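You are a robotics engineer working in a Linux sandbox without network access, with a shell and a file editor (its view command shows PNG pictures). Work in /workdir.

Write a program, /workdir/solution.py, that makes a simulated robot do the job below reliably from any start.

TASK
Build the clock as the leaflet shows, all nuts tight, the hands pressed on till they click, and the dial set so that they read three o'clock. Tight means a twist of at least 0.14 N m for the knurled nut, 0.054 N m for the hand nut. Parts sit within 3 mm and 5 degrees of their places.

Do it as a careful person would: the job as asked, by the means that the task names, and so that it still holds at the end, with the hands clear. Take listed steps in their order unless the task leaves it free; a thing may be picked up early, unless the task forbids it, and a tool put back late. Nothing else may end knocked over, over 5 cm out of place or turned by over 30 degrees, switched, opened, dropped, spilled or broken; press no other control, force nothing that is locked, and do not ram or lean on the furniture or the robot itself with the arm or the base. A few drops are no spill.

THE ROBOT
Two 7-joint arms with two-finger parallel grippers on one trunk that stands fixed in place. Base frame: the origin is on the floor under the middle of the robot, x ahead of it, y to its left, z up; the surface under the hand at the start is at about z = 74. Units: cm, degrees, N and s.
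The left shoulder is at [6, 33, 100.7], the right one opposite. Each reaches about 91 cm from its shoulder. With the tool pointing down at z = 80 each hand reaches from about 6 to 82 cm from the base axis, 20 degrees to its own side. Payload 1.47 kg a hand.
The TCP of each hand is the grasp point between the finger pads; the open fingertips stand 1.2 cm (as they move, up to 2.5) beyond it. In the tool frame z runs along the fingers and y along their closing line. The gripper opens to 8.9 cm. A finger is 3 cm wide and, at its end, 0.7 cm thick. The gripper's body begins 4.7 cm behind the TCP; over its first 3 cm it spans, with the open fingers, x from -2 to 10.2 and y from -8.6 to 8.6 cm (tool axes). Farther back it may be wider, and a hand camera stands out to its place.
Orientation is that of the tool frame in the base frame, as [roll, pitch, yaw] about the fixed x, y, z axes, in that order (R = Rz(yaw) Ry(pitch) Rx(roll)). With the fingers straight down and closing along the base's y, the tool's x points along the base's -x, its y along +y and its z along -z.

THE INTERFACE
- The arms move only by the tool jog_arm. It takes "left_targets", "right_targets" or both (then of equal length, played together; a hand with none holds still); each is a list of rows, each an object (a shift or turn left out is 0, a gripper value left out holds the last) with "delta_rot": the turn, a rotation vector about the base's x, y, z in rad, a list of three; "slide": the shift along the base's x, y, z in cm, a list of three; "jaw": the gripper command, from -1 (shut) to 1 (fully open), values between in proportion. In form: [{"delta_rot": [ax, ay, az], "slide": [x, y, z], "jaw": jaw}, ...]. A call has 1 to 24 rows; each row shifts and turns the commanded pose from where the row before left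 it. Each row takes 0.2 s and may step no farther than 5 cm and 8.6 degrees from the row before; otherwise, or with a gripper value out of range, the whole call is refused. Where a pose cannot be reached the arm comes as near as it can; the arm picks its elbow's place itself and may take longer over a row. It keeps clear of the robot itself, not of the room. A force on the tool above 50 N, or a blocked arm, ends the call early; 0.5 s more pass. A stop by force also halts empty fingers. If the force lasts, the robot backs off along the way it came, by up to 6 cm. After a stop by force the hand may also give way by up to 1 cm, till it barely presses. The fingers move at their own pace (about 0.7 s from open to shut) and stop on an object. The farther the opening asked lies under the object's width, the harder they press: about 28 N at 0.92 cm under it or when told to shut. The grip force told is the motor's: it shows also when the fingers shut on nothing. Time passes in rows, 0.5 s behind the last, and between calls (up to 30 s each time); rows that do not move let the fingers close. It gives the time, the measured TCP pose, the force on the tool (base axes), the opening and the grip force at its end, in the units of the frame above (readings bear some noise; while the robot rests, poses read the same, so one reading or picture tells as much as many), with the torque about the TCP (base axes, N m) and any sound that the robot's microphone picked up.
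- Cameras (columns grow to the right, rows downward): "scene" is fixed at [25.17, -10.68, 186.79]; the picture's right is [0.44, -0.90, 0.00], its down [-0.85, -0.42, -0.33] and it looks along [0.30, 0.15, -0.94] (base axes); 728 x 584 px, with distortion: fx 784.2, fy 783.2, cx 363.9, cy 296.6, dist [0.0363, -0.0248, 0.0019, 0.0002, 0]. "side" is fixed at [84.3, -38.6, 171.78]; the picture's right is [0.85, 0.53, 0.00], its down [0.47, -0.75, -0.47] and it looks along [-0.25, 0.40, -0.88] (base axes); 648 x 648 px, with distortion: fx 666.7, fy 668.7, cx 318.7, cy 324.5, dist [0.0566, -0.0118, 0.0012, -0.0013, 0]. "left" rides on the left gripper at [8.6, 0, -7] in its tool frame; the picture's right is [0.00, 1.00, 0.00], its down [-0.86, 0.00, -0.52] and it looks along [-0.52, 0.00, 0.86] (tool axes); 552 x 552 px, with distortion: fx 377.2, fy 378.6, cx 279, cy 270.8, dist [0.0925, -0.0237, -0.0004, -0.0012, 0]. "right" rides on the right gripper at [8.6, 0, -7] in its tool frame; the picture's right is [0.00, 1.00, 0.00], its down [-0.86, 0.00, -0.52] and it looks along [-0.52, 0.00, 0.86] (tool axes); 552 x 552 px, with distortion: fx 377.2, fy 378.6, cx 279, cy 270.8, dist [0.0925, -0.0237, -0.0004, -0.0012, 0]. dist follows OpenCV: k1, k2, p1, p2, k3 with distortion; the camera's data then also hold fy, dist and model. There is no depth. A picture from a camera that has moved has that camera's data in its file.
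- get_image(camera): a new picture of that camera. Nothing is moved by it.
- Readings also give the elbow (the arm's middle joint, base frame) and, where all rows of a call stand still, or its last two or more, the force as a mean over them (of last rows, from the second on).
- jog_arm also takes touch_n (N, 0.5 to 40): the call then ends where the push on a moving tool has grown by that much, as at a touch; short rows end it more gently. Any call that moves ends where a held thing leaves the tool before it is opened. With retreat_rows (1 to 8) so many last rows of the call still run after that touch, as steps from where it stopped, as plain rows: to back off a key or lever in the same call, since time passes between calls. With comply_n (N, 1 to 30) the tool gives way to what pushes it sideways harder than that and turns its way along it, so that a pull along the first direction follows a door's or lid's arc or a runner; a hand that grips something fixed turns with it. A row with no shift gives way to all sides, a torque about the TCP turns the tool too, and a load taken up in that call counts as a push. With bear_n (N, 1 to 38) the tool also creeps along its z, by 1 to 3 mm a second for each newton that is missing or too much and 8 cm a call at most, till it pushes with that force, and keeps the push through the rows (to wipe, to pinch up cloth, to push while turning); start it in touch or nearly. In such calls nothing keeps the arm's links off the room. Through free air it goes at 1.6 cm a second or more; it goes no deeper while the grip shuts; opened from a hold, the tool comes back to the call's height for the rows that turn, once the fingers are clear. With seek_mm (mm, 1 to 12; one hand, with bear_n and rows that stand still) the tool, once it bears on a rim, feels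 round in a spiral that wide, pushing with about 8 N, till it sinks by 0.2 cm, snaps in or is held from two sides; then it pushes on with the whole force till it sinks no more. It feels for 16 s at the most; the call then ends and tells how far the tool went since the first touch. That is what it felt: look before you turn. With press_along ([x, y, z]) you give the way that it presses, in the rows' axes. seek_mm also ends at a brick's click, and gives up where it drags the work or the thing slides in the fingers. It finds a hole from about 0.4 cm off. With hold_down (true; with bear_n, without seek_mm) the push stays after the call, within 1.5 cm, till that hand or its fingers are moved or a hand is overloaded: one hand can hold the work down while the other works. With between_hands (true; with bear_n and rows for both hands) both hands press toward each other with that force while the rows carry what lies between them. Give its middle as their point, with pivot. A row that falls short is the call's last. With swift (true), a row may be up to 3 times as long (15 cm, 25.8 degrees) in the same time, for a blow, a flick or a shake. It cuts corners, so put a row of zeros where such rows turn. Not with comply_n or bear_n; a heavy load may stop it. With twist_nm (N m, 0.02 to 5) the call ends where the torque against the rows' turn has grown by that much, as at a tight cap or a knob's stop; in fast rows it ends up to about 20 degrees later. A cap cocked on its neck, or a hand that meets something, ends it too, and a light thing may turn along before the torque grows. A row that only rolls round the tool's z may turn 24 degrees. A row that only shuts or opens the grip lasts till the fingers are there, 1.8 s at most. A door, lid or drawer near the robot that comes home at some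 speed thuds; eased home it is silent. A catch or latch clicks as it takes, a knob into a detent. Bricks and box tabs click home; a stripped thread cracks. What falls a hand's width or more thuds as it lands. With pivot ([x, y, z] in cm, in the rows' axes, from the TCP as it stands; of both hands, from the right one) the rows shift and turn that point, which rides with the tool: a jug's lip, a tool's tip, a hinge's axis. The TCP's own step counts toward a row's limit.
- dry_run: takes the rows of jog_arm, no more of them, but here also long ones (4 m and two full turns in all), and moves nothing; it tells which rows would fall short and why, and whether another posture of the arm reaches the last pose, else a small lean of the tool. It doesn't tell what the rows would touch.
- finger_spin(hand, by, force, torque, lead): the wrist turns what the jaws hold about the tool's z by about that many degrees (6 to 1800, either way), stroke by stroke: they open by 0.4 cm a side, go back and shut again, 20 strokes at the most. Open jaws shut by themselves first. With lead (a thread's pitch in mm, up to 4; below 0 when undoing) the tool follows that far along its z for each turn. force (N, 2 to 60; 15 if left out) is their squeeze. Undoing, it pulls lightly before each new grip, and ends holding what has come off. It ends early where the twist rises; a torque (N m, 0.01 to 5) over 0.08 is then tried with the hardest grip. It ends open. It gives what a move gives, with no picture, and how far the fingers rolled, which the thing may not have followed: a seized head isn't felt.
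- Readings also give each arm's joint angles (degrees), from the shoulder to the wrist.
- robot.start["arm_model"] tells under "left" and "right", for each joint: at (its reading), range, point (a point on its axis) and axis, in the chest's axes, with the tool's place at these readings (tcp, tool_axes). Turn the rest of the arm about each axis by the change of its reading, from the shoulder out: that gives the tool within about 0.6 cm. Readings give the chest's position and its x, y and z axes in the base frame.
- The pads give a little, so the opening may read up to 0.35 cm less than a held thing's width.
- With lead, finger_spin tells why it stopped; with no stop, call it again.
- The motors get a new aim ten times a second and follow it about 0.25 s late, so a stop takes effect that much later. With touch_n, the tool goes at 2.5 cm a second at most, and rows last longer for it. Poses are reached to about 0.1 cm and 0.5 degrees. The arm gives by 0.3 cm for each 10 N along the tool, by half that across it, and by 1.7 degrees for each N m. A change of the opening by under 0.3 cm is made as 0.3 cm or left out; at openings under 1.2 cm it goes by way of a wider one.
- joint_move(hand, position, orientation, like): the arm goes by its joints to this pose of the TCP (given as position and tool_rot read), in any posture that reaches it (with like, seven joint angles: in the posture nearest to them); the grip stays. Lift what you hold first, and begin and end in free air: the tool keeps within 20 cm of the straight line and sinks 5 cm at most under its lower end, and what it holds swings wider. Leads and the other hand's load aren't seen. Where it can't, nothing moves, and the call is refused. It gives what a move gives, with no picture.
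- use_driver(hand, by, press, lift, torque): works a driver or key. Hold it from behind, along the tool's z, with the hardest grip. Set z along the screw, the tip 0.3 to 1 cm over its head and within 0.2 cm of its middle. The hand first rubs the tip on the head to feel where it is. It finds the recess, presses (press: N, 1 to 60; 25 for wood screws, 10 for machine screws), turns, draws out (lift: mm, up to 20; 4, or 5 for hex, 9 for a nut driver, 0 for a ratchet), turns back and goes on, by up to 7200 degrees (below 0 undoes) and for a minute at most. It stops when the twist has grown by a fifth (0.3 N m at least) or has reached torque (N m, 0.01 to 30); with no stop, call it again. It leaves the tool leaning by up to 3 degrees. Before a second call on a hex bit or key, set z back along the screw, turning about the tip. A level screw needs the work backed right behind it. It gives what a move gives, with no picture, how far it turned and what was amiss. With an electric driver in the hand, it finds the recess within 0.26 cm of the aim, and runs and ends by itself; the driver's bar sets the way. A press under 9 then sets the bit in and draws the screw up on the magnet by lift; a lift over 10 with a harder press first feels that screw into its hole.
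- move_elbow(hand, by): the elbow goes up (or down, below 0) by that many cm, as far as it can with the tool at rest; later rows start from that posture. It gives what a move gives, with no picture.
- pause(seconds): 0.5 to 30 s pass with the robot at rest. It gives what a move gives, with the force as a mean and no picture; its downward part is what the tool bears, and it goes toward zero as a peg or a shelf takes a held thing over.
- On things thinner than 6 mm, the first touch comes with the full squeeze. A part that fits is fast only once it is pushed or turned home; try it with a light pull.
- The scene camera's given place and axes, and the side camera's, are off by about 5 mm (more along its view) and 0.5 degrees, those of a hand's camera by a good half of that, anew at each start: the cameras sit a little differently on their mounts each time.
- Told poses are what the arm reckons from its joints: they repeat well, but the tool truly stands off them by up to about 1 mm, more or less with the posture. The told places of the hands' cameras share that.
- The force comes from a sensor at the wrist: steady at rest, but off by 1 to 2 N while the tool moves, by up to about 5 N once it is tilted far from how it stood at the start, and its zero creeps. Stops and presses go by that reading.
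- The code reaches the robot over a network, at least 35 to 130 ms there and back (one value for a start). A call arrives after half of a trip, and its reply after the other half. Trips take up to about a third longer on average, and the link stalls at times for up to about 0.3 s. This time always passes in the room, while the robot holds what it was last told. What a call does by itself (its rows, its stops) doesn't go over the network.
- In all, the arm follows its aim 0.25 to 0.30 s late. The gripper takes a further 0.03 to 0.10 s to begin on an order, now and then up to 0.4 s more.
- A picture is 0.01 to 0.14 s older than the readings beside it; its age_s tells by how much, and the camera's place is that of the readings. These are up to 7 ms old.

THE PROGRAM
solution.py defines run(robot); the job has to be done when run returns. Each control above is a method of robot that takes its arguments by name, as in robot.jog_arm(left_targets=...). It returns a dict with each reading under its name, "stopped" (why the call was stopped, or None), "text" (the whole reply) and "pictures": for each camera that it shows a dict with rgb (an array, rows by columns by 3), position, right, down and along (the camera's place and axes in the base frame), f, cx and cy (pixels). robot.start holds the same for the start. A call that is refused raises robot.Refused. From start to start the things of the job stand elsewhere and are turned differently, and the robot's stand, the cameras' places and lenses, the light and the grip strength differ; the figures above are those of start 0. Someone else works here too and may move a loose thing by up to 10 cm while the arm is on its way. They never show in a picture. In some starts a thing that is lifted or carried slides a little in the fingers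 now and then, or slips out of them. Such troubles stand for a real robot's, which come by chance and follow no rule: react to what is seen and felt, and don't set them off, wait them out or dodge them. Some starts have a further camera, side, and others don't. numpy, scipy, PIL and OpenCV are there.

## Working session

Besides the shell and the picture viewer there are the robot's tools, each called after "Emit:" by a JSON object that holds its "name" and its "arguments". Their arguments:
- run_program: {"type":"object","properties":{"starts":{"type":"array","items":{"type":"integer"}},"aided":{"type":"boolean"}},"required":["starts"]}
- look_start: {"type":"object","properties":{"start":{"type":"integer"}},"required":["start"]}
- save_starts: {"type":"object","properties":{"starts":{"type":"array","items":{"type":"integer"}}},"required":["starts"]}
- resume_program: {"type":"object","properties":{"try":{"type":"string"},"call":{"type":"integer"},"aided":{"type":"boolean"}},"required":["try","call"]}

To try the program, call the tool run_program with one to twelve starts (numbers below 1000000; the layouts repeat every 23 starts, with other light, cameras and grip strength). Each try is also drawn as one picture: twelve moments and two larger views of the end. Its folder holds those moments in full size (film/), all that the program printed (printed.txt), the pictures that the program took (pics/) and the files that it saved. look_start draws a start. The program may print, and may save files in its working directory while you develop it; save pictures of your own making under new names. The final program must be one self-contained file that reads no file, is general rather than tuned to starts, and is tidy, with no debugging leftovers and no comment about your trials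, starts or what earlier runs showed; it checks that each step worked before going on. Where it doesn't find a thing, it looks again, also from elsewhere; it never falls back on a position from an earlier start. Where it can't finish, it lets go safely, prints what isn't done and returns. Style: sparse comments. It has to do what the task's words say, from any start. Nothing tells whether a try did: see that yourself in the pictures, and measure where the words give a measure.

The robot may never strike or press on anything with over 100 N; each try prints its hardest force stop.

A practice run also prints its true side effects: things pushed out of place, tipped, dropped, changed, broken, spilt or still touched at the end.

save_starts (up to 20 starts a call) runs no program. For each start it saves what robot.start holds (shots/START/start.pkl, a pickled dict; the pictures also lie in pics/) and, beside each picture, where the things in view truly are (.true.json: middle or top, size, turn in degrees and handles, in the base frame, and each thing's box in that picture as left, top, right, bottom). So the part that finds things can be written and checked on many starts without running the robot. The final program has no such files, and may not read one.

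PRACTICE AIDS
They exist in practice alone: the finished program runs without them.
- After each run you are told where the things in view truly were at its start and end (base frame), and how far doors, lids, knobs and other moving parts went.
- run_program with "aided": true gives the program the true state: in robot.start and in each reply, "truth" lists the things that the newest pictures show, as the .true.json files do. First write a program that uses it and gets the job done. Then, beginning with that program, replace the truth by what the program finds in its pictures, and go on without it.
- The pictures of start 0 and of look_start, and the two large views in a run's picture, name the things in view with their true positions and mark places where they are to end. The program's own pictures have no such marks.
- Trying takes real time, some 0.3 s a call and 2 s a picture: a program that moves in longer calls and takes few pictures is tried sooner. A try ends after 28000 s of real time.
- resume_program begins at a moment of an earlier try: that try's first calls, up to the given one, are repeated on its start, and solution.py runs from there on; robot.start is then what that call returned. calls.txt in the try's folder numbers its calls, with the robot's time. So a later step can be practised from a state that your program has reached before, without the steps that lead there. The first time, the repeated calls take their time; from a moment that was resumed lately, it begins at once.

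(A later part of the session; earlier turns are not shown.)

```bash
cd /workdir; ls; cat dev/cfg.json; wc -l dev/src/*.py; ls tries 2>/dev/null | tail -30
```

```text
dev
pics
runs
shots
solution.py
start0
view
{"nospin": true, "drop": 0.8, "skip": 7}
    85 dev/src/a_base.py
   337 dev/src/b_shapes.py
   246 dev/src/c_vision.py
   443 dev/src/d_find.py
   227 dev/src/e_arm.py
   218 dev/src/f_plan.py
   702 dev/src/g_job.py
  2258 total
```

```bash
cd /workdir/dev; cat src/a_base.py src/b_shapes.py
```

```text
"""Builds the clock kit: finds each part with the hand cameras, fits it, and checks it.

Units are cm, degrees and N. Poses are 4x4 matrices; a part's origin is the middle of its foot.
"""
from copy import copy
from dataclasses import dataclass, replace
from functools import cached_property
from itertools import islice

import cv2
import numpy as np
from scipy.optimize import linear_sum_assignment
from scipy.spatial import ConvexHull, cKDTree
from scipy.spatial.transform import Rotation

TABLE = 74.0
X, Y, Z = np.eye(3)


# ---------------------------------------------------------------- poses

def frame(position=(0, 0, 0), rotation=None):
    pose = np.eye(4)
    pose[:3, 3] = position
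    if rotation is not None:
        pose[:3, :3] = rotation
    return pose


def shift(x=0.0, y=0.0, z=0.0):
    return frame((x, y, z))


def turn(axis, degrees):
    x, y, z = axis
    cross = np.array([[0, -z, y], [z, 0, -x], [-y, x, 0]])
    angle = np.radians(degrees)
    return frame(rotation=np.eye(3) + np.sin(angle) * cross + (1 - np.cos(angle)) * cross @ cross)


def inverse(pose):
    return frame(-pose[:3, 3] @ pose[:3, :3], pose[:3, :3].T)


def apply(pose, points):
    return np.asarray(points, float) @ pose[:3, :3].T + pose[:3, 3]


def heading(pose):
    return np.degrees(np.arctan2(pose[1, 0] - pose[0, 1], pose[0, 0] + pose[1, 1]))


def tilt(pose):
    return np.degrees(np.arccos(np.clip(pose[2, 2], -1, 1)))


def wrap(degrees, period=360):
    return (degrees + period / 2) % period - period / 2


def apart(a, b):
    return float(np.linalg.norm(a[:3, 3] - b[:3, 3]))


def rotation_between(a, b):
    return Rotation.from_matrix(b[:3, :3] @ a[:3, :3].T).as_rotvec()


def aimed(yaw, pitch=0.0):
    """The tool pointing down with its camera toward yaw; pitch lifts the camera's side."""
    return turn(Z, yaw) @ turn(Y, -pitch) @ turn(X, 180)


def grid(xs, ys):
    return np.stack(np.meshgrid(xs, ys, indexing="ij"), -1).reshape(-1, 2)


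def at_height(points, z):
    return np.c_[points, np.full(len(points), z)]


def span(low, high, step):
    return np.linspace(low, high, max(2, int(np.ceil((high - low) / step)) + 1))


# ---------------------------------------------------------------- shapes

GREEN, STEEL, WOOD, BRASS, MAHOGANY, COPPER, BLUE, DARK = range(8)


class Shape:
    """Edge samples by which a thing is recognised, and surface points that the hand must miss.

    An edge shows when just one of its two faces shows its colour to the camera. It is judged by
    the change of material across it and, with the share given as shading, by its direction.
    """

    def __init__(self, colour, middle, radius, period=0, grain=0.2, gloss=0):
        self.colour, self.middle, self.radius = colour, np.array(middle, float), radius
        self.period, self.grain, self.gloss = period, grain, gloss
        self.edges = np.zeros((0, 15), np.float32)
        self.cloud = np.zeros((0, 3))

    @cached_property
    def hull(self):
        return self.cloud[ConvexHull(self.cloud).vertices]

    @cached_property
    def attitudes(self):
        """The ways in which the thing can lie on a flat top, other than upright."""
        ups = -ConvexHull(self.cloud).equations[:, :3]
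        if not self.period:
            ups = np.c_[np.hypot(ups[:, 0], ups[:, 1]), np.zeros(len(ups)), ups[:, 2]]
        steady = []
        for up in ups[ups[:, 2] < 0.97]:
            if any(up @ other > np.cos(np.radians(25)) for other in steady):
                continue
            heights = (self.cloud - self.middle) @ up
            support = (self.cloud - self.middle - np.outer(heights, up))[heights < heights.min() + 0.04]
            outward = spokes(24) @ Rotation.align_vectors([Z], [up])[0].as_matrix()
            if np.ptp(support, axis=0).max() > 0.8 and (support @ outward.T).max(0).min() > -0.2:
                steady.append(up)
        return [frame(rotation=Rotation.align_vectors([Z], [up])[0].as_matrix()) for up in steady]

    @cached_property
    def few_edges(self):
        """For a rough search: every other sample, but all those of round walls."""
        wall = self.edges[:, 5] != 0
        rest = self.edges[~wall][::2].copy()
        rest[:, 13] *= 2
        return np.vstack([self.edges[wall], rest])

    def showing(self, points, normals, eyes, ups):
        """For each eye and up direction: which faces are turned to the eye and do not just mirror the table."""
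        facing = eyes @ normals - (normals * points).sum(0)
        if not self.gloss:
            return facing > 0
        return np.maximum(0, facing) * (ups @ normals) > self.gloss * np.sum((eyes - self.middle) * ups, 1, keepdims=True)

    def edge(self, points, tangent, face, other, colour, weight, shading=0.5):
        columns = [np.broadcast_to(c, points.shape) for c in (points, tangent, face, other)]
        extra = np.tile([colour, weight / len(points), shading], (len(points), 1))
        self.edges = np.vstack([self.edges, np.hstack(columns + [extra])]).astype(np.float32)

    def border(self, points, tangent, face, colour, weight, shading=0.5, sideways=False):
        """The edge of a flat face; with sideways, also as it shows when the face is seen edge on."""
        self.edge(points, tangent, Z * face, 0, colour, weight, shading)
        if sideways:
            side = np.cross(tangent, Z * face)
            self.edge(points, tangent, Z * face, 0.55 * side + 0.83 * Z * face, colour, weight, shading)

    def rim(self, radius, z, colour, weight=1.0, at=(0, 0), face=1, inner=False, count=20, **manner):
        out = spokes(count)
        tangent = np.cross(Z, out) * face * (-1 if inner else 1)
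        self.border(out * radius + [*at, z], tangent, face, colour, weight, **manner)

    def outline(self, corners, z, colour, weight=1.0, step=0.5, face=1, closed=True, **manner):
        corners = at_height(corners, z)
        sides = list(zip(corners, np.roll(corners, -1, 0)))[:None if closed else -1]
        total = sum(np.linalg.norm(b - a) for a, b in sides)
        for a, b in sides:
            length = np.linalg.norm(b - a)
            count = max(1, round(length / step))
            along = (np.arange(count)[:, None] + 0.5) / count
            self.border(a + along * (b - a), (b - a) / length * face, face, colour, weight * length / total, **manner)

    def wall(self, radius, heights, colour, weight=1.0, at=(0, 0), count=14):
        for z in heights:
            self.edge(spokes(count) * radius + [*at, z], -Z, spokes(count, 0.5), spokes(count, -0.5),
                      colour, weight * count / 2 / len(heights))

    def lathe(self, profile, colour, weight=1.0, count=20):
        """The edges between the bands of a turned surface, given by radii and heights from the foot up."""
        out = spokes(count)
        normals = [(out * rise - Z * run) / np.hypot(run, rise) for run, rise in np.diff(profile, axis=0)]
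        for (radius, z), above, below in zip(profile[1:], normals[1:], normals):
            self.edge(out * radius + Z * z, np.cross(Z, out), above, below, colour, weight)

    def tube(self, radius, bottom, top, at=(0, 0), inner=0.0):
        rings = [(radius, z) for z in span(bottom, top, 0.4)]
        rings += [(r, top) for r in np.arange(inner, radius - 0.2, 0.45)]
        self.cloud = np.vstack([self.cloud] + [spokes(int(r * 18) + 1) * r + [*at, z] for r, z in rings])

    def slab(self, xs, ys, top, step=0.4, pose=np.eye(4)):
        points = grid(span(*xs, step), span(*ys, step))
        self.cloud = np.vstack([self.cloud, apply(pose, at_height(points, top))])


def spokes(count, phase=0.0):
    angle = (np.arange(count) + phase) * 2 * np.pi / count
    return np.c_[np.cos(angle), np.sin(angle), np.zeros(count)]


def rectangle(x, y):
    return [(-x, -y), (x, -y), (x, y), (-x, y)]


def mirrored(side):
    return [(x, -y) for x, y in side] + [(x, y) for x, y in side[::-1] if y]


def add_hub(shape, above, below, pinion=0.615):
    shape.rim(0.615, 4.2, STEEL, 0.8, count=12, sideways=True)
    shape.rim(0.27, 4.2, DARK, 0.8, count=8)
    shape.wall(0.615, span(above + 0.3, 3.9, 0.7), STEEL, 0.8 if below else 0.3)
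    shape.rim(pinion, 0.03, STEEL, 0.6, face=-1, count=12, sideways=True)
    shape.rim(0.27, 0, DARK, 0.5, face=-1, count=8)
    if below:
        shape.wall(pinion, span(0.3, below - 0.6, 0.7), STEEL, 0.45 * (below - 0.6))
    shape.tube(0.6, 0, 4.2)


def wheel(colour, top, inner, outer, tips):
    shape = Shape(colour, (0, 0, top), outer + 0.08, gloss=0.25 * (colour == STEEL))
    add_hub(shape, top, top - 0.3, pinion=0.73)
    for z, face in ((top, 1), (top - 0.3, -1)):
        shape.rim(outer, z, colour, 1.2, face=face, count=24, shading=0.2, sideways=True)
        shape.rim(inner, z, colour, 0.8, face=face, inner=True)
    shape.tube(tips, top - 0.3, top)
    return shape


def barrel():
    shape = Shape(BRASS, (0, 0, 1.4), 2.85)
    add_hub(shape, 1.4, 0)
    shape.rim(2.17, 1.4, BRASS, 1.0, count=24, shading=1)
    shape.rim(2.79, 0.58, BRASS, 2.0, count=28, shading=0.2, sideways=True)
    shape.rim(2.79, 0.1, BRASS, 2.0, face=-1, count=28, shading=0.2, sideways=True)
    shape.rim(1.92, 0.03, BRASS, 1.5, face=-1, inner=True, count=24, shading=1)
    shape.tube(2.72, 0.1, 0.6, inner=2.2)
    shape.tube(2.15, 0.6, 1.4)
    return shape


def anchor():
    shape = Shape(BLUE, (0, -0.15, 2.3), 2.6, period=360)
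    add_hub(shape, 2.95, 2.65)
    for side in (-1, 1):
        arm = turn(Z, -90 + side * 53.6)
        corners = apply(arm, [(x, y, 0) for x, y in mirrored([(0.8, 0.25), (2.32, 0.25), (2.57, 0)])])
        shape.outline(corners[:, :2], 2.95, BLUE, 0.9, 0.35, closed=False, sideways=True)
        shape.outline(corners[:, :2], 2.65, BLUE, 0.9, 0.35, face=-1, closed=False, sideways=True)
        for z in (2.65, 2.95):
            shape.slab((0.6, 2.5), (-0.25, 0.25), z, pose=arm)
    shape.rim(0.79, 2.95, BLUE, 0.4, count=12, sideways=True)
    shape.rim(0.79, 2.65, BLUE, 0.4, face=-1, count=12, sideways=True)
    shape.tube(0.79, 2.65, 2.95, inner=0.79)
    return shape


def nut(colour, radius, height, hole, collar, neck):
    """A knurled body with a plain top, on a narrower collar."""
    shape = Shape(colour, (0, 0, height / 2), radius, gloss=0.4 * (colour == STEEL))
    shape.lathe([(0, neck), (radius, neck), (radius, height), (0, height)], colour, 1.2, 16)
    shape.wall(radius, span(neck + 0.2, height - 0.2, 1), colour, 0.4)
    shape.rim(hole, height, DARK, 0.8, count=8)
    shape.rim(hole, 0.08, DARK, 0.8, face=-1, count=8)
    shape.rim(collar, 0.05, colour, 0.5, face=-1, count=12, shading=1)
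    shape.wall(collar, [neck / 2], colour, 0.15)
    shape.tube(radius, neck, height)
    shape.tube(collar, 0, neck)
    return shape


def pointer(side, yaw):
    shape = Shape(BLUE, (0, 0, 0.5), side[-1][0], period=360)
    for z, face in ((1.0, 1), (0, -1)):
        shape.rim(0.72, z, BLUE, 1.2, face=face, count=16, sideways=True)
        shape.rim(0.27, z, DARK, 0.8, face=face, count=8)
    shape.wall(0.72, (0.3, 0.7), BLUE, 0.3)
    shape.tube(0.72, 0, 1.0)
    corners = apply(turn(Z, yaw), [(x, y, 0) for x, y in mirrored(side)])[:, :2]
    for z, face in ((0.2, 1), (0, -1)):
        shape.outline(corners, z, BLUE, 2.5, 0.35, face=face, closed=False, sideways=True)
        shape.slab((0.7, side[-1][0]), (-0.2, 0.2), z, pose=turn(Z, yaw))
    return shape


def bell():
    shape = Shape(STEEL, (0, 0, 1.0), 2.35, gloss=0.4)
    angles = np.radians(np.linspace(0, 80, 10))
    shape.lathe(np.c_[np.cos(angles), np.sin(angles)] ** 0.7 * (2.45, 1.82), STEEL, 1.5)
    shape.rim(0.33, 1.8, DARK, 1.0, count=12)
    shape.rim(0.33, 1.65, DARK, 0.5, face=-1, count=12)
    shape.rim(2.4, 0, STEEL, 2.0, face=-1, count=24)
    for radius, bottom, top in ((2.35, 0, 0.6), (1.9, 0.6, 1.2), (1.3, 1.2, 1.8)):
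        shape.tube(radius, bottom, top, inner=max(0.0, 2 * radius - 2.6))
    return shape


COLLARS = {"knurled nut": 0.66, "hand nut": 0.53}
PEGS = [(4.55, 1.2), (-4.55, -1.2)]
PILLARS = [(7.81, -1.5), (-7.81, -1.5)]
BELL_PILLAR = (-8.81, 4.51)
CENTRE_PIN = (0, -1.5)
PINS = {"barrel": (-3.51, -1.5), "centre wheel": CENTRE_PIN, "copper wheel": (2.2, -3.5),
        "escape wheel": (4.7, -2.41), "anchor": (4.7, 0.51)}


def plate():
    shape = Shape(BRASS, (0, 0, 0.4), 9.6, period=180, grain=0.4)
    shape.outline(rectangle(9.2, 2.69), 0.4, BRASS, 3.0, 0.7)
    shape.rim(0.7, 1.7, BRASS, 0.4, count=12)
    shape.rim(0.32, 1.7, DARK, 0.5, count=8)
    for x, _ in PILLARS:
        shape.rim(0.36, 0.4, BRASS, 0.25, at=(x, 0), inner=True, count=8)
    for peg in PEGS:
        shape.rim(0.44, 1.2, BRASS, 0.2, at=peg, count=8, shading=1)
        shape.tube(0.44, 0.4, 1.7, at=peg)
    shape.slab((-9.2, 9.2), (-2.7, 2.7), 0.4)
    shape.slab((-9.2, 9.2), (-2.7, 2.7), 0, step=20)
    shape.tube(0.7, 0.4, 1.7)
    return shape


def ring():
    shape = Shape(STEEL, (0, 0, 0.3), 5.85, period=360, grain=0.4)
    shape.rim(5.82, 0.3, STEEL, 1.5, count=48)
    shape.rim(3.58, 0.3, STEEL, 1.0, inner=True, count=32)
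    for peg in PEGS:
        shape.rim(0.24, 0.3, DARK, 0.35, at=peg, count=8)
    shape.tube(5.85, 0, 0.3, inner=3.6)
    return shape


def posts():
    """What stands on the plinth; its outline alone does not tell one end from the other."""
    shape = Shape(BRASS, (0, 0, 2.45), 14.2, period=360, grain=0.7)
    for at, shoulder in ((PILLARS[0], 6.8), (PILLARS[1], 6.8), (BELL_PILLAR, 6.1)):
        shape.rim(0.7, shoulder, BRASS, 0.2, at, count=10)
        shape.wall(0.54, (3.8, 4.6, 5.4), BRASS, 0.15, at)
        shape.wall(0.29, (shoulder + 0.7, shoulder + 1.2), STEEL, 0.15, at)
        shape.tube(0.7, 2.5, shoulder, at)
        shape.tube(0.3, shoulder, shoulder + 1.6, at)
    for at in PINS.values():
        shape.tube(0.24, 2.5, 11.5 if at == CENTRE_PIN else 6.6, at)
    return shape


def plinth():
    shape = posts()
    shape.outline(rectangle(9.965, 6.069), 2.45, BRASS, 4.0, 0.6)
    shape.slab((-12, 12), (-7.5, 7.5), 2.45, step=0.6)
    shape.slab((-12, 12), (-7.5, 7.5), 0, step=3)
    return shape


def board():
    shape = Shape(WOOD, (0, 0, 1.0), 13.5, period=180, grain=0.7)
    shape.outline(rectangle(11, 7.8), 1.0, WOOD, 1.0, 0.8)
    shape.slab((-11, 11), (-7.8, 7.8), 1.0, step=0.5)
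    shape.slab((-11, 11), (-7.8, 7.8), 0, step=3)
    for peg in grid((-7, 0, 7), (-4, 4)):
        shape.tube(0.2, 1.0, 2.4, peg)
    return shape


SHAPES = {
    "plinth": plinth(), "board": board(), "front plate": plate(), "chapter ring": ring(),
    "barrel": barrel(), "centre wheel": wheel(BRASS, 1.95, 1.75, 2.28, 2.2),
    "copper wheel": wheel(COPPER, 2.4, 1.46, 1.96, 1.88), "escape wheel": wheel(STEEL, 2.92, 1.16, 1.66, 1.72),
    "anchor": anchor(), "bell": bell(),
    "minute hand": pointer([(0.7, 0.23), (4.9, 0.12), (5.4, 0)], 90),
    "hour hand": pointer([(0.7, 0.18), (2.25, 0.18), (2.66, 0.56), (3.8, 0)], 0),
    "knurled nut": nut(BRASS, 1.09, 1.2, 0.32, COLLARS["knurled nut"], 0.3),
    "hand nut": nut(STEEL, 0.85, 1.08, 0.27, COLLARS["hand nut"], 0.25),
}


# ---------------------------------------------------------------- the gripper

OPEN = 8.89


def tip(opening):
    """How far the fingertips stand beyond the TCP."""
    return np.sqrt(5.5 ** 2 - (opening / 2 - 0.9) ** 2) - 3.03


def finger_boxes(opening):
    """Corners (low, high) in the tool frame."""
    end, face = tip(opening), opening / 2
    one = np.array([[(-1.58, face, end - 3.9), (1.58, face + 0.71, end)],
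                    [(-0.9, face + 0.7, end - 3.9), (0.9, face + 1.35, end - 0.9)],
                    [(-1.9, face + 0.3, end - 5.2), (1.9, face + 2.4, end - 3.2)],
                    [(-1.9, face + 0.2, -4.7), (1.9, max(5.2, face + 4.1), end - 4.6)]])
    other = one.copy()
    other[:, :, 1] = -one[:, ::-1, 1]
    return np.vstack([one, other])


BODY_BOXES = np.array([[(-2.2, -5.5, -7.7), (2.2, 5.5, -4.7)],
                       [(2.0, -2.3, -10.5), (10.6, 2.3, -4.7)],
                       [(-5.2, -5.5, -14.0), (4.5, 5.5, -7.7)],
                       [(-5.5, -5.5, -27.0), (5.5, 5.5, -14.0)]])
PALM_BOX = np.array([[(-2.2, -5.5, -6.0), (2.4, 5.5, -4.1)]])


def corners_of(boxes):
    picks = np.array([[i >> 2, i >> 1 & 1, i & 1] for i in range(8)])
    return boxes[:, picks, np.arange(3)]


HAND_OUTLINE = corners_of(np.vstack([BODY_BOXES, finger_boxes(OPEN)])).reshape(-1, 3)


def open_fingers():
    """The outline that the open fingers show to the hand's own camera."""
    shape = Shape(DARK, (0, 0, 0), 5.0)
    face = OPEN / 2
    lines = [((1.585, face + 0.704, -0.2), (1.585, face + 0.704, 0.77), 12),
             ((1.435, face + 0.6, 1.12), (1.435, face + 0.3, 1.12), 4),
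             ((1.1, face, 1.051), (-1.1, face, 1.051), 14),
             ((-1.451, face, 0.65), (-1.451, face, -2.15), 20)]
    for side in (1, -1):
        for a, b, count in lines:
            points = np.linspace(a, b, count) * [1, side, 1]
            along = (points[-1] - points[0]) / np.linalg.norm(points[-1] - points[0])
            shape.edge(points, along * side, -Z, 0, DARK, count)
    return shape
```

```bash
cd /workdir/dev; cat src/c_vision.py
```

```text
# ---------------------------------------------------------------- pictures

# Each material's run of (log R/G, log B/G), counted from the colour of the table's green top.
CHROMA = {GREEN: [(-0.1, -0.05), (0.07, 0.07)], STEEL: [(0.17, 0.28), (0.3, 0.06)],
          WOOD: [(0.35, -0.02), (0.45, -0.12)], BRASS: [(0.38, -0.38), (0.5, -0.58), (0.8, -0.9)],
          MAHOGANY: [(0.4, 0.16), (0.66, -0.06)], COPPER: [(0.6, -0.2), (0.9, -0.38)],
          BLUE: [(-0.02, 0.48), (-0.15, 0.95)]}
CAMERA = frame((8.63, 0, -7.01)) @ turn(Y, -31.13) @ turn(Z, 90)


def colour_table():
    cells = grid(np.arange(256), np.arange(256)) / 80 - 1.6
    runs = [np.vstack([np.linspace(a, b, 12) for a, b in zip(run, run[1:])]) for run in CHROMA.values()]
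    gaps = np.stack([np.min([np.sum((cells - c) ** 2, 1) for c in run], 0) for run in runs], -1)
    likeness = np.exp(-(gaps - gaps.min(1, keepdims=True)) / (2 * 0.085 ** 2))
    return (255 * likeness / likeness.sum(1, keepdims=True)).astype(np.uint8).reshape(256, 256, -1)


COLOURS = colour_table()


def table_colour(pictures):
    logs = np.log(np.vstack([p["rgb"][:330:5, ::5].reshape(-1, 3) for p in pictures]) + 8.0)
    chroma = logs[:, ::2] - logs[:, 1:2]
    green = chroma[(chroma[:, 0] < -0.03) & (chroma[:, 1] < 0)]
    return np.median(green, 0) if len(green) else np.zeros(2)


def slopes(image):
    image = cv2.GaussianBlur(image, (0, 0), 0.7)
    return cv2.Sobel(image, cv2.CV_32F, 1, 0) / 8, cv2.Sobel(image, cv2.CV_32F, 0, 1) / 8


def packed(*layers):
    return np.clip(np.dstack(layers) * 127 + 128.5, 1, 255).astype(np.uint8)


def told_camera(picture):
    left, _, right = np.linalg.svd(np.array([picture[k] for k in ("right", "down", "along")], float).T)
    return frame(picture["position"], left @ right)


class View:
    """An undistorted hand camera picture with its material and edge maps at several scales."""

    def __init__(self, picture, mount, green, opening, side=None):
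        self.lens = np.array([[picture["f"], 0, picture["cx"]],
                              [0, picture.get("fy", picture["f"]), picture["cy"]], [0, 0, 1]], float)
        self.size = picture["rgb"].shape[1::-1]
        where = cv2.initUndistortRectifyMap(self.lens, np.array(picture.get("dist", np.zeros(5)), float),
                                            None, self.lens, self.size, cv2.CV_32FC1)
        self.rgb = cv2.remap(np.ascontiguousarray(picture["rgb"]), *where, cv2.INTER_CUBIC,
                             borderMode=cv2.BORDER_REPLICATE)
        self.tool = told_camera(picture) @ inverse(CAMERA)
        self.pose = self.tool @ mount
        self.matrix = self.lens @ inverse(self.pose)[:3]
        self.green, self.side, self.levels = green, side, {}
        self.clear = np.zeros(self.rgb.shape[:2], np.uint8)
        self.clear[3:-3, 3:-3] = 255
        self.clear[(np.min(where, 0) < 2) | (where[0] > self.size[0] - 3) | (where[1] > self.size[1] - 3)] = 0
        if opening is not None:
            self.clear = self.without(apply(self.tool, corners_of(np.vstack([finger_boxes(opening), PALM_BOX])))).clear

    def pixels(self, points):
        image = np.asarray(points) @ self.matrix[:, :3].T + self.matrix[:, 3]
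        return image[..., :2] / np.maximum(image[..., 2:], 0.5)

    def without(self, clouds):
        """The same picture with the outlines of these clouds left out."""
        hidden = np.zeros_like(self.clear)
        for cloud in clouds:
            cv2.fillConvexPoly(hidden, cv2.convexHull(np.clip(self.pixels(cloud), -3000, 3000).astype(np.int32)), 255)
        part = copy(self)
        part.clear, part.levels = self.clear & ~cv2.dilate(hidden, np.ones((5, 5), np.uint8)), {}
        return part

    def window(self, point, radius):
        """The part of the picture round a point, or None if that is out of sight."""
        outline = self.pixels(point + spokes(12) @ self.pose[:3, :3].T * radius)
        low = np.clip(outline.min(0) - 12, 0, self.size).astype(int)
        high = np.clip(outline.max(0) + 12, 0, self.size).astype(int)
        if (high - low).min() < 32:
            return None
        part = copy(self)
        part.rgb, part.clear = (image[low[1]:high[1], low[0]:high[0]] for image in (self.rgb, self.clear))
        part.matrix = self.matrix - np.outer([*low, 0], self.matrix[2])
        part.size, part.levels = tuple(high - low), {}
        return part

    def scale_at(self, point):
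        return self.lens[0, 0] / np.linalg.norm(self.pose[:3, 3] - point)

    def level_for(self, point, grain):
        return int(np.clip(round(np.log2(grain * self.scale_at(point))), 0, 4))

    def materials(self, level):
        logs = np.log(cv2.GaussianBlur(self.rgb.astype(np.float32), (0, 0), 0.6) + 8)
        cell = np.clip((logs[..., ::2] - logs[..., 1:2] - self.green + 1.6) * 80 + 0.5, 0, 255).astype(np.uint8)
        shares = COLOURS[cell[..., 0], cell[..., 1]]
        glare = np.clip((self.rgb[..., 1] - 205.0) * 10, 0, 255).astype(np.uint8)
        for metal in (STEEL, BRASS, COPPER):
            shares[..., metal] = np.maximum(shares[..., metal], glare)
        for _ in range(level):
            shares = cv2.pyrDown(shares)
        return shares

    def maps(self, level):
        """Edge directions with the clear mask, and the stacked slopes of all materials."""
        if level not in self.levels:
            image, clear = self.rgb.astype(np.float32), self.clear
            for _ in range(level):
                image, clear = cv2.pyrDown(image), cv2.pyrDown(clear)
            dx, dy = slopes(np.sqrt(image + 4))
            xx, yy, xy = (dx * dx).sum(2), (dy * dy).sum(2), (dx * dy).sum(2)
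            energy = 0.5 * (xx + yy) + cv2.GaussianBlur(xx + yy, (0, 0), 2.0) + 0.12
            edges = packed((xx - yy) / energy, 2 * xy / energy, (clear > 160) * 1.0)
            shares = self.materials(level)
            layers = [packed(*slopes(shares[..., i] * np.float32(3.2 / 255))) for i in range(DARK)]
            dx, dy = slopes(np.log(image.max(2) + 8) * -4.5)
            length = np.maximum(1, 0.6 + 0.4 * np.hypot(dx, dy) * 1.6)
            self.levels[level] = edges, np.vstack(layers + [packed(dx / length, dy / length)]), shares
        return self.levels[level]

    def indices(self, points, level):
        last = (np.array(self.size) - 1) // 2 ** level
        return np.clip(np.round(self.pixels(points) / 2 ** level), 0, last).astype(int).T

    def shares_at(self, points, level):
        """The materials that show at these points, and whether each point is in sight."""
        edges, _, shares = self.maps(level)
        u, v = self.indices(points, level)
        return shares[v, u] / 255, edges[v, u, 2] > 128

    def colours_at(self, points):
        u, v = self.indices(points, 0)
        return self.rgb[v, u][self.clear[v, u] > 0]


def agreement(shape, poses, views, grain, rough=False):
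    """How well the shape's edges lie on like edges of the pictures: about 0 to 1 for each pose."""
    samples = shape.few_edges if rough else shape.edges
    points, faces, others = samples[:, :3].T, samples[:, 6:9].T, samples[:, 9:12].T
    middles = poses[:, :3, :3] @ shape.middle + poses[:, :3, 3]
    total, weight = np.zeros((2, len(poses)))
    for view in views:
        half = np.array(view.size) / 2
        seen = np.flatnonzero((np.abs(view.pixels(middles) - half) < half + 25 * shape.radius - 20).all(1))
        if not len(seen):
            continue
        level = view.level_for(middles[seen].mean(0), grain)
        edges, atlas, _ = view.maps(level)
        for part in np.array_split(seen, len(seen) * len(samples) // 60000 + 1):
            eyes = np.einsum("ni,nij->nj", view.pose[:3, 3] - poses[part, :3, 3], poses[part, :3, :3])
            eyes, ups = eyes.astype(np.float32), poses[part, 2, :3].astype(np.float32)
            front = shape.showing(points, faces, eyes, ups)
            shows = front ^ shape.showing(points, others, eyes, ups)
            used = shows.any(0)
            if not used.any():
                continue
            rows, front, shows = samples[used].T, front[:, used], shows[:, used]
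            camera = (view.matrix @ poses[part]).astype(np.float32)
            image, along = camera[:, :, :3] @ rows[:3] + camera[:, :, 3:], camera[:, :, :3] @ rows[3:6]
            depth = np.maximum(image[:, 2], 0.5)
            u, v = image[:, 0] / depth, image[:, 1] / depth
            du, dv = along[:, 0] - u * along[:, 2], along[:, 1] - v * along[:, 2]
            length = np.hypot(du, dv) + 1e-3
            du, dv, u, v = du / length, dv / length, u / 2 ** level, v / 2 ** level
            edge = cv2.remap(edges, u, v, cv2.INTER_LINEAR, borderValue=(128, 128, 128)) - np.float32(128)
            slope = cv2.remap(atlas, u, v + rows[12] * len(edges), cv2.INTER_LINEAR) - np.float32(128)
            across = edge[..., 0] * (dv * dv - du * du) - edge[..., 1] * 2 * du * dv
            inward = (slope[..., 0] * dv - slope[..., 1] * du) * np.where(front, np.float32(1), np.float32(-1))
            count = shows * (edge[..., 2] > 100) * rows[13] * np.minimum(1, length / view.lens[0, 0])
            total[part] += (count * (inward + rows[14] * (across - inward))).sum(1) / 127
            weight[part] += count.sum(1)
    return total / (weight + 0.25)


def fit(shape, pose, views, spread, grains, axes=None, top=None, trust=0.003, rounds=8, count=64):
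    """Climbs to the best pose nearby by repeated sampling, from coarse to fine.

    spread tells how far the pose may be off along and about the axes (cm, degrees); 0 holds
    that freedom. With top, the shape's lowest point stays at that height.
    """
    axes = frame(apply(pose, shape.middle)) if axes is None else axes
    spread = np.array(spread, float)
    free = np.flatnonzero(spread)

    def poses_for(draws):
        steps = np.zeros((len(draws), 6))
        steps[:, free] = draws * spread[free]
        moves = np.tile(np.eye(4), (len(steps), 1, 1))
        moves[:, :3, :3] = Rotation.from_rotvec(np.radians(steps[:, 3:])).as_matrix()
        moves[:, :3, 3] = steps[:, :3]
        poses = axes @ moves @ (inverse(axes) @ pose)
        if top is not None:
            poses[:, 2, 3] = top - (poses[:, 2, :3] @ shape.hull.T).min(1)
        return poses

    rng = np.random.default_rng(0)
    mean, cover = np.zeros(len(free)), np.eye(len(free))
    unit = np.repeat([1, 57 / max(shape.radius, 1.0)], 3)[free] / spread[free]
    for grain in grains:
        cover = cover + np.diag(np.minimum(0.5, 0.7 * grain * unit) ** 2)
        for _ in range(rounds):
            draws = mean + rng.standard_normal((count, len(free))) @ np.linalg.cholesky(cover).T
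            draws[0] = mean
            scores = agreement(shape, poses_for(draws), views, grain) - trust * (draws ** 2).sum(1)
            best = draws[np.argsort(-scores)[:count // 7]]
            cover = 0.3 * cover + 0.7 * (best - mean).T @ (best - mean) / len(best) + 1e-8 * np.eye(len(free))
            mean = best.mean(0)
    poses = poses_for(mean[None])
    return poses[0], float(agreement(shape, poses, views, grains[-1])[0])


def slide_between(shape, in_hand, before, after, farthest):
    """How far a held part has sunk in the fingers between two pictures, and how alike it looks in them."""
    samples, pose = shape.edges[shape.edges[:, 8] >= 0], before.tool @ in_hand
    outlook = apply(inverse(pose), [before.pose[:3, 3]]), pose[None, 2, :3]
    front, back = (shape.showing(samples[:, :3].T, samples[:, i:i + 3].T, *outlook)[0] for i in (6, 9))
    samples = samples[front ^ back]
    points, weights = apply(in_hand, samples[:, :3]), np.where(samples[:, 12] == DARK, 3, 1) * samples[:, 13]
    around = grid(np.arange(-3, 4), np.arange(-3, 4))

    def pattern(view, sunk):
        where = view.pixels(apply(view.tool, points) - sunk * Z)[:, None] + around
        edges = cv2.remap(view.maps(0)[0], where.astype(np.float32), None, cv2.INTER_LINEAR) / 127 - 1.008
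        return edges[..., :2] * (edges[..., 2:] > 0.8) * np.sqrt(weights)[:, None, None]

    reference, slides = pattern(before, 0), np.arange(-0.4, farthest, 0.025)
    likeness = [np.sum(reference * now) / np.sqrt(np.sum(reference ** 2) * np.sum(now ** 2) + 1e-6)
                for now in (pattern(after, sunk) for sunk in slides)]
    return float(slides[np.argmax(likeness)]), float(max(likeness))


def camera_mount(pictures, green):
    """Where the camera truly sits on its hand, from the outline of the open fingers."""
    blend = dict(pictures[0], rgb=np.mean([p["rgb"] for p in pictures], 0).astype(np.uint8))
    view = View(blend, CAMERA, green, None)
    shape, axes = open_fingers(), view.tool @ CAMERA
    tool = fit(shape, view.tool, [view], (0.3, 0.3, 0.6, 0, 0, 0), (0.5, 0.25, 0.12), axes, rounds=9, count=128)[0]
    axes = tool @ frame(rotation=CAMERA[:3, :3])
    tool, score = fit(shape, tool, [view], (0.1, 0.1, 0.1, 0.3, 0.3, 0.4), (0.06, 0.03), axes,
                      trust=0.001, rounds=20, count=128)
    return inverse(tool) @ view.pose, score
```

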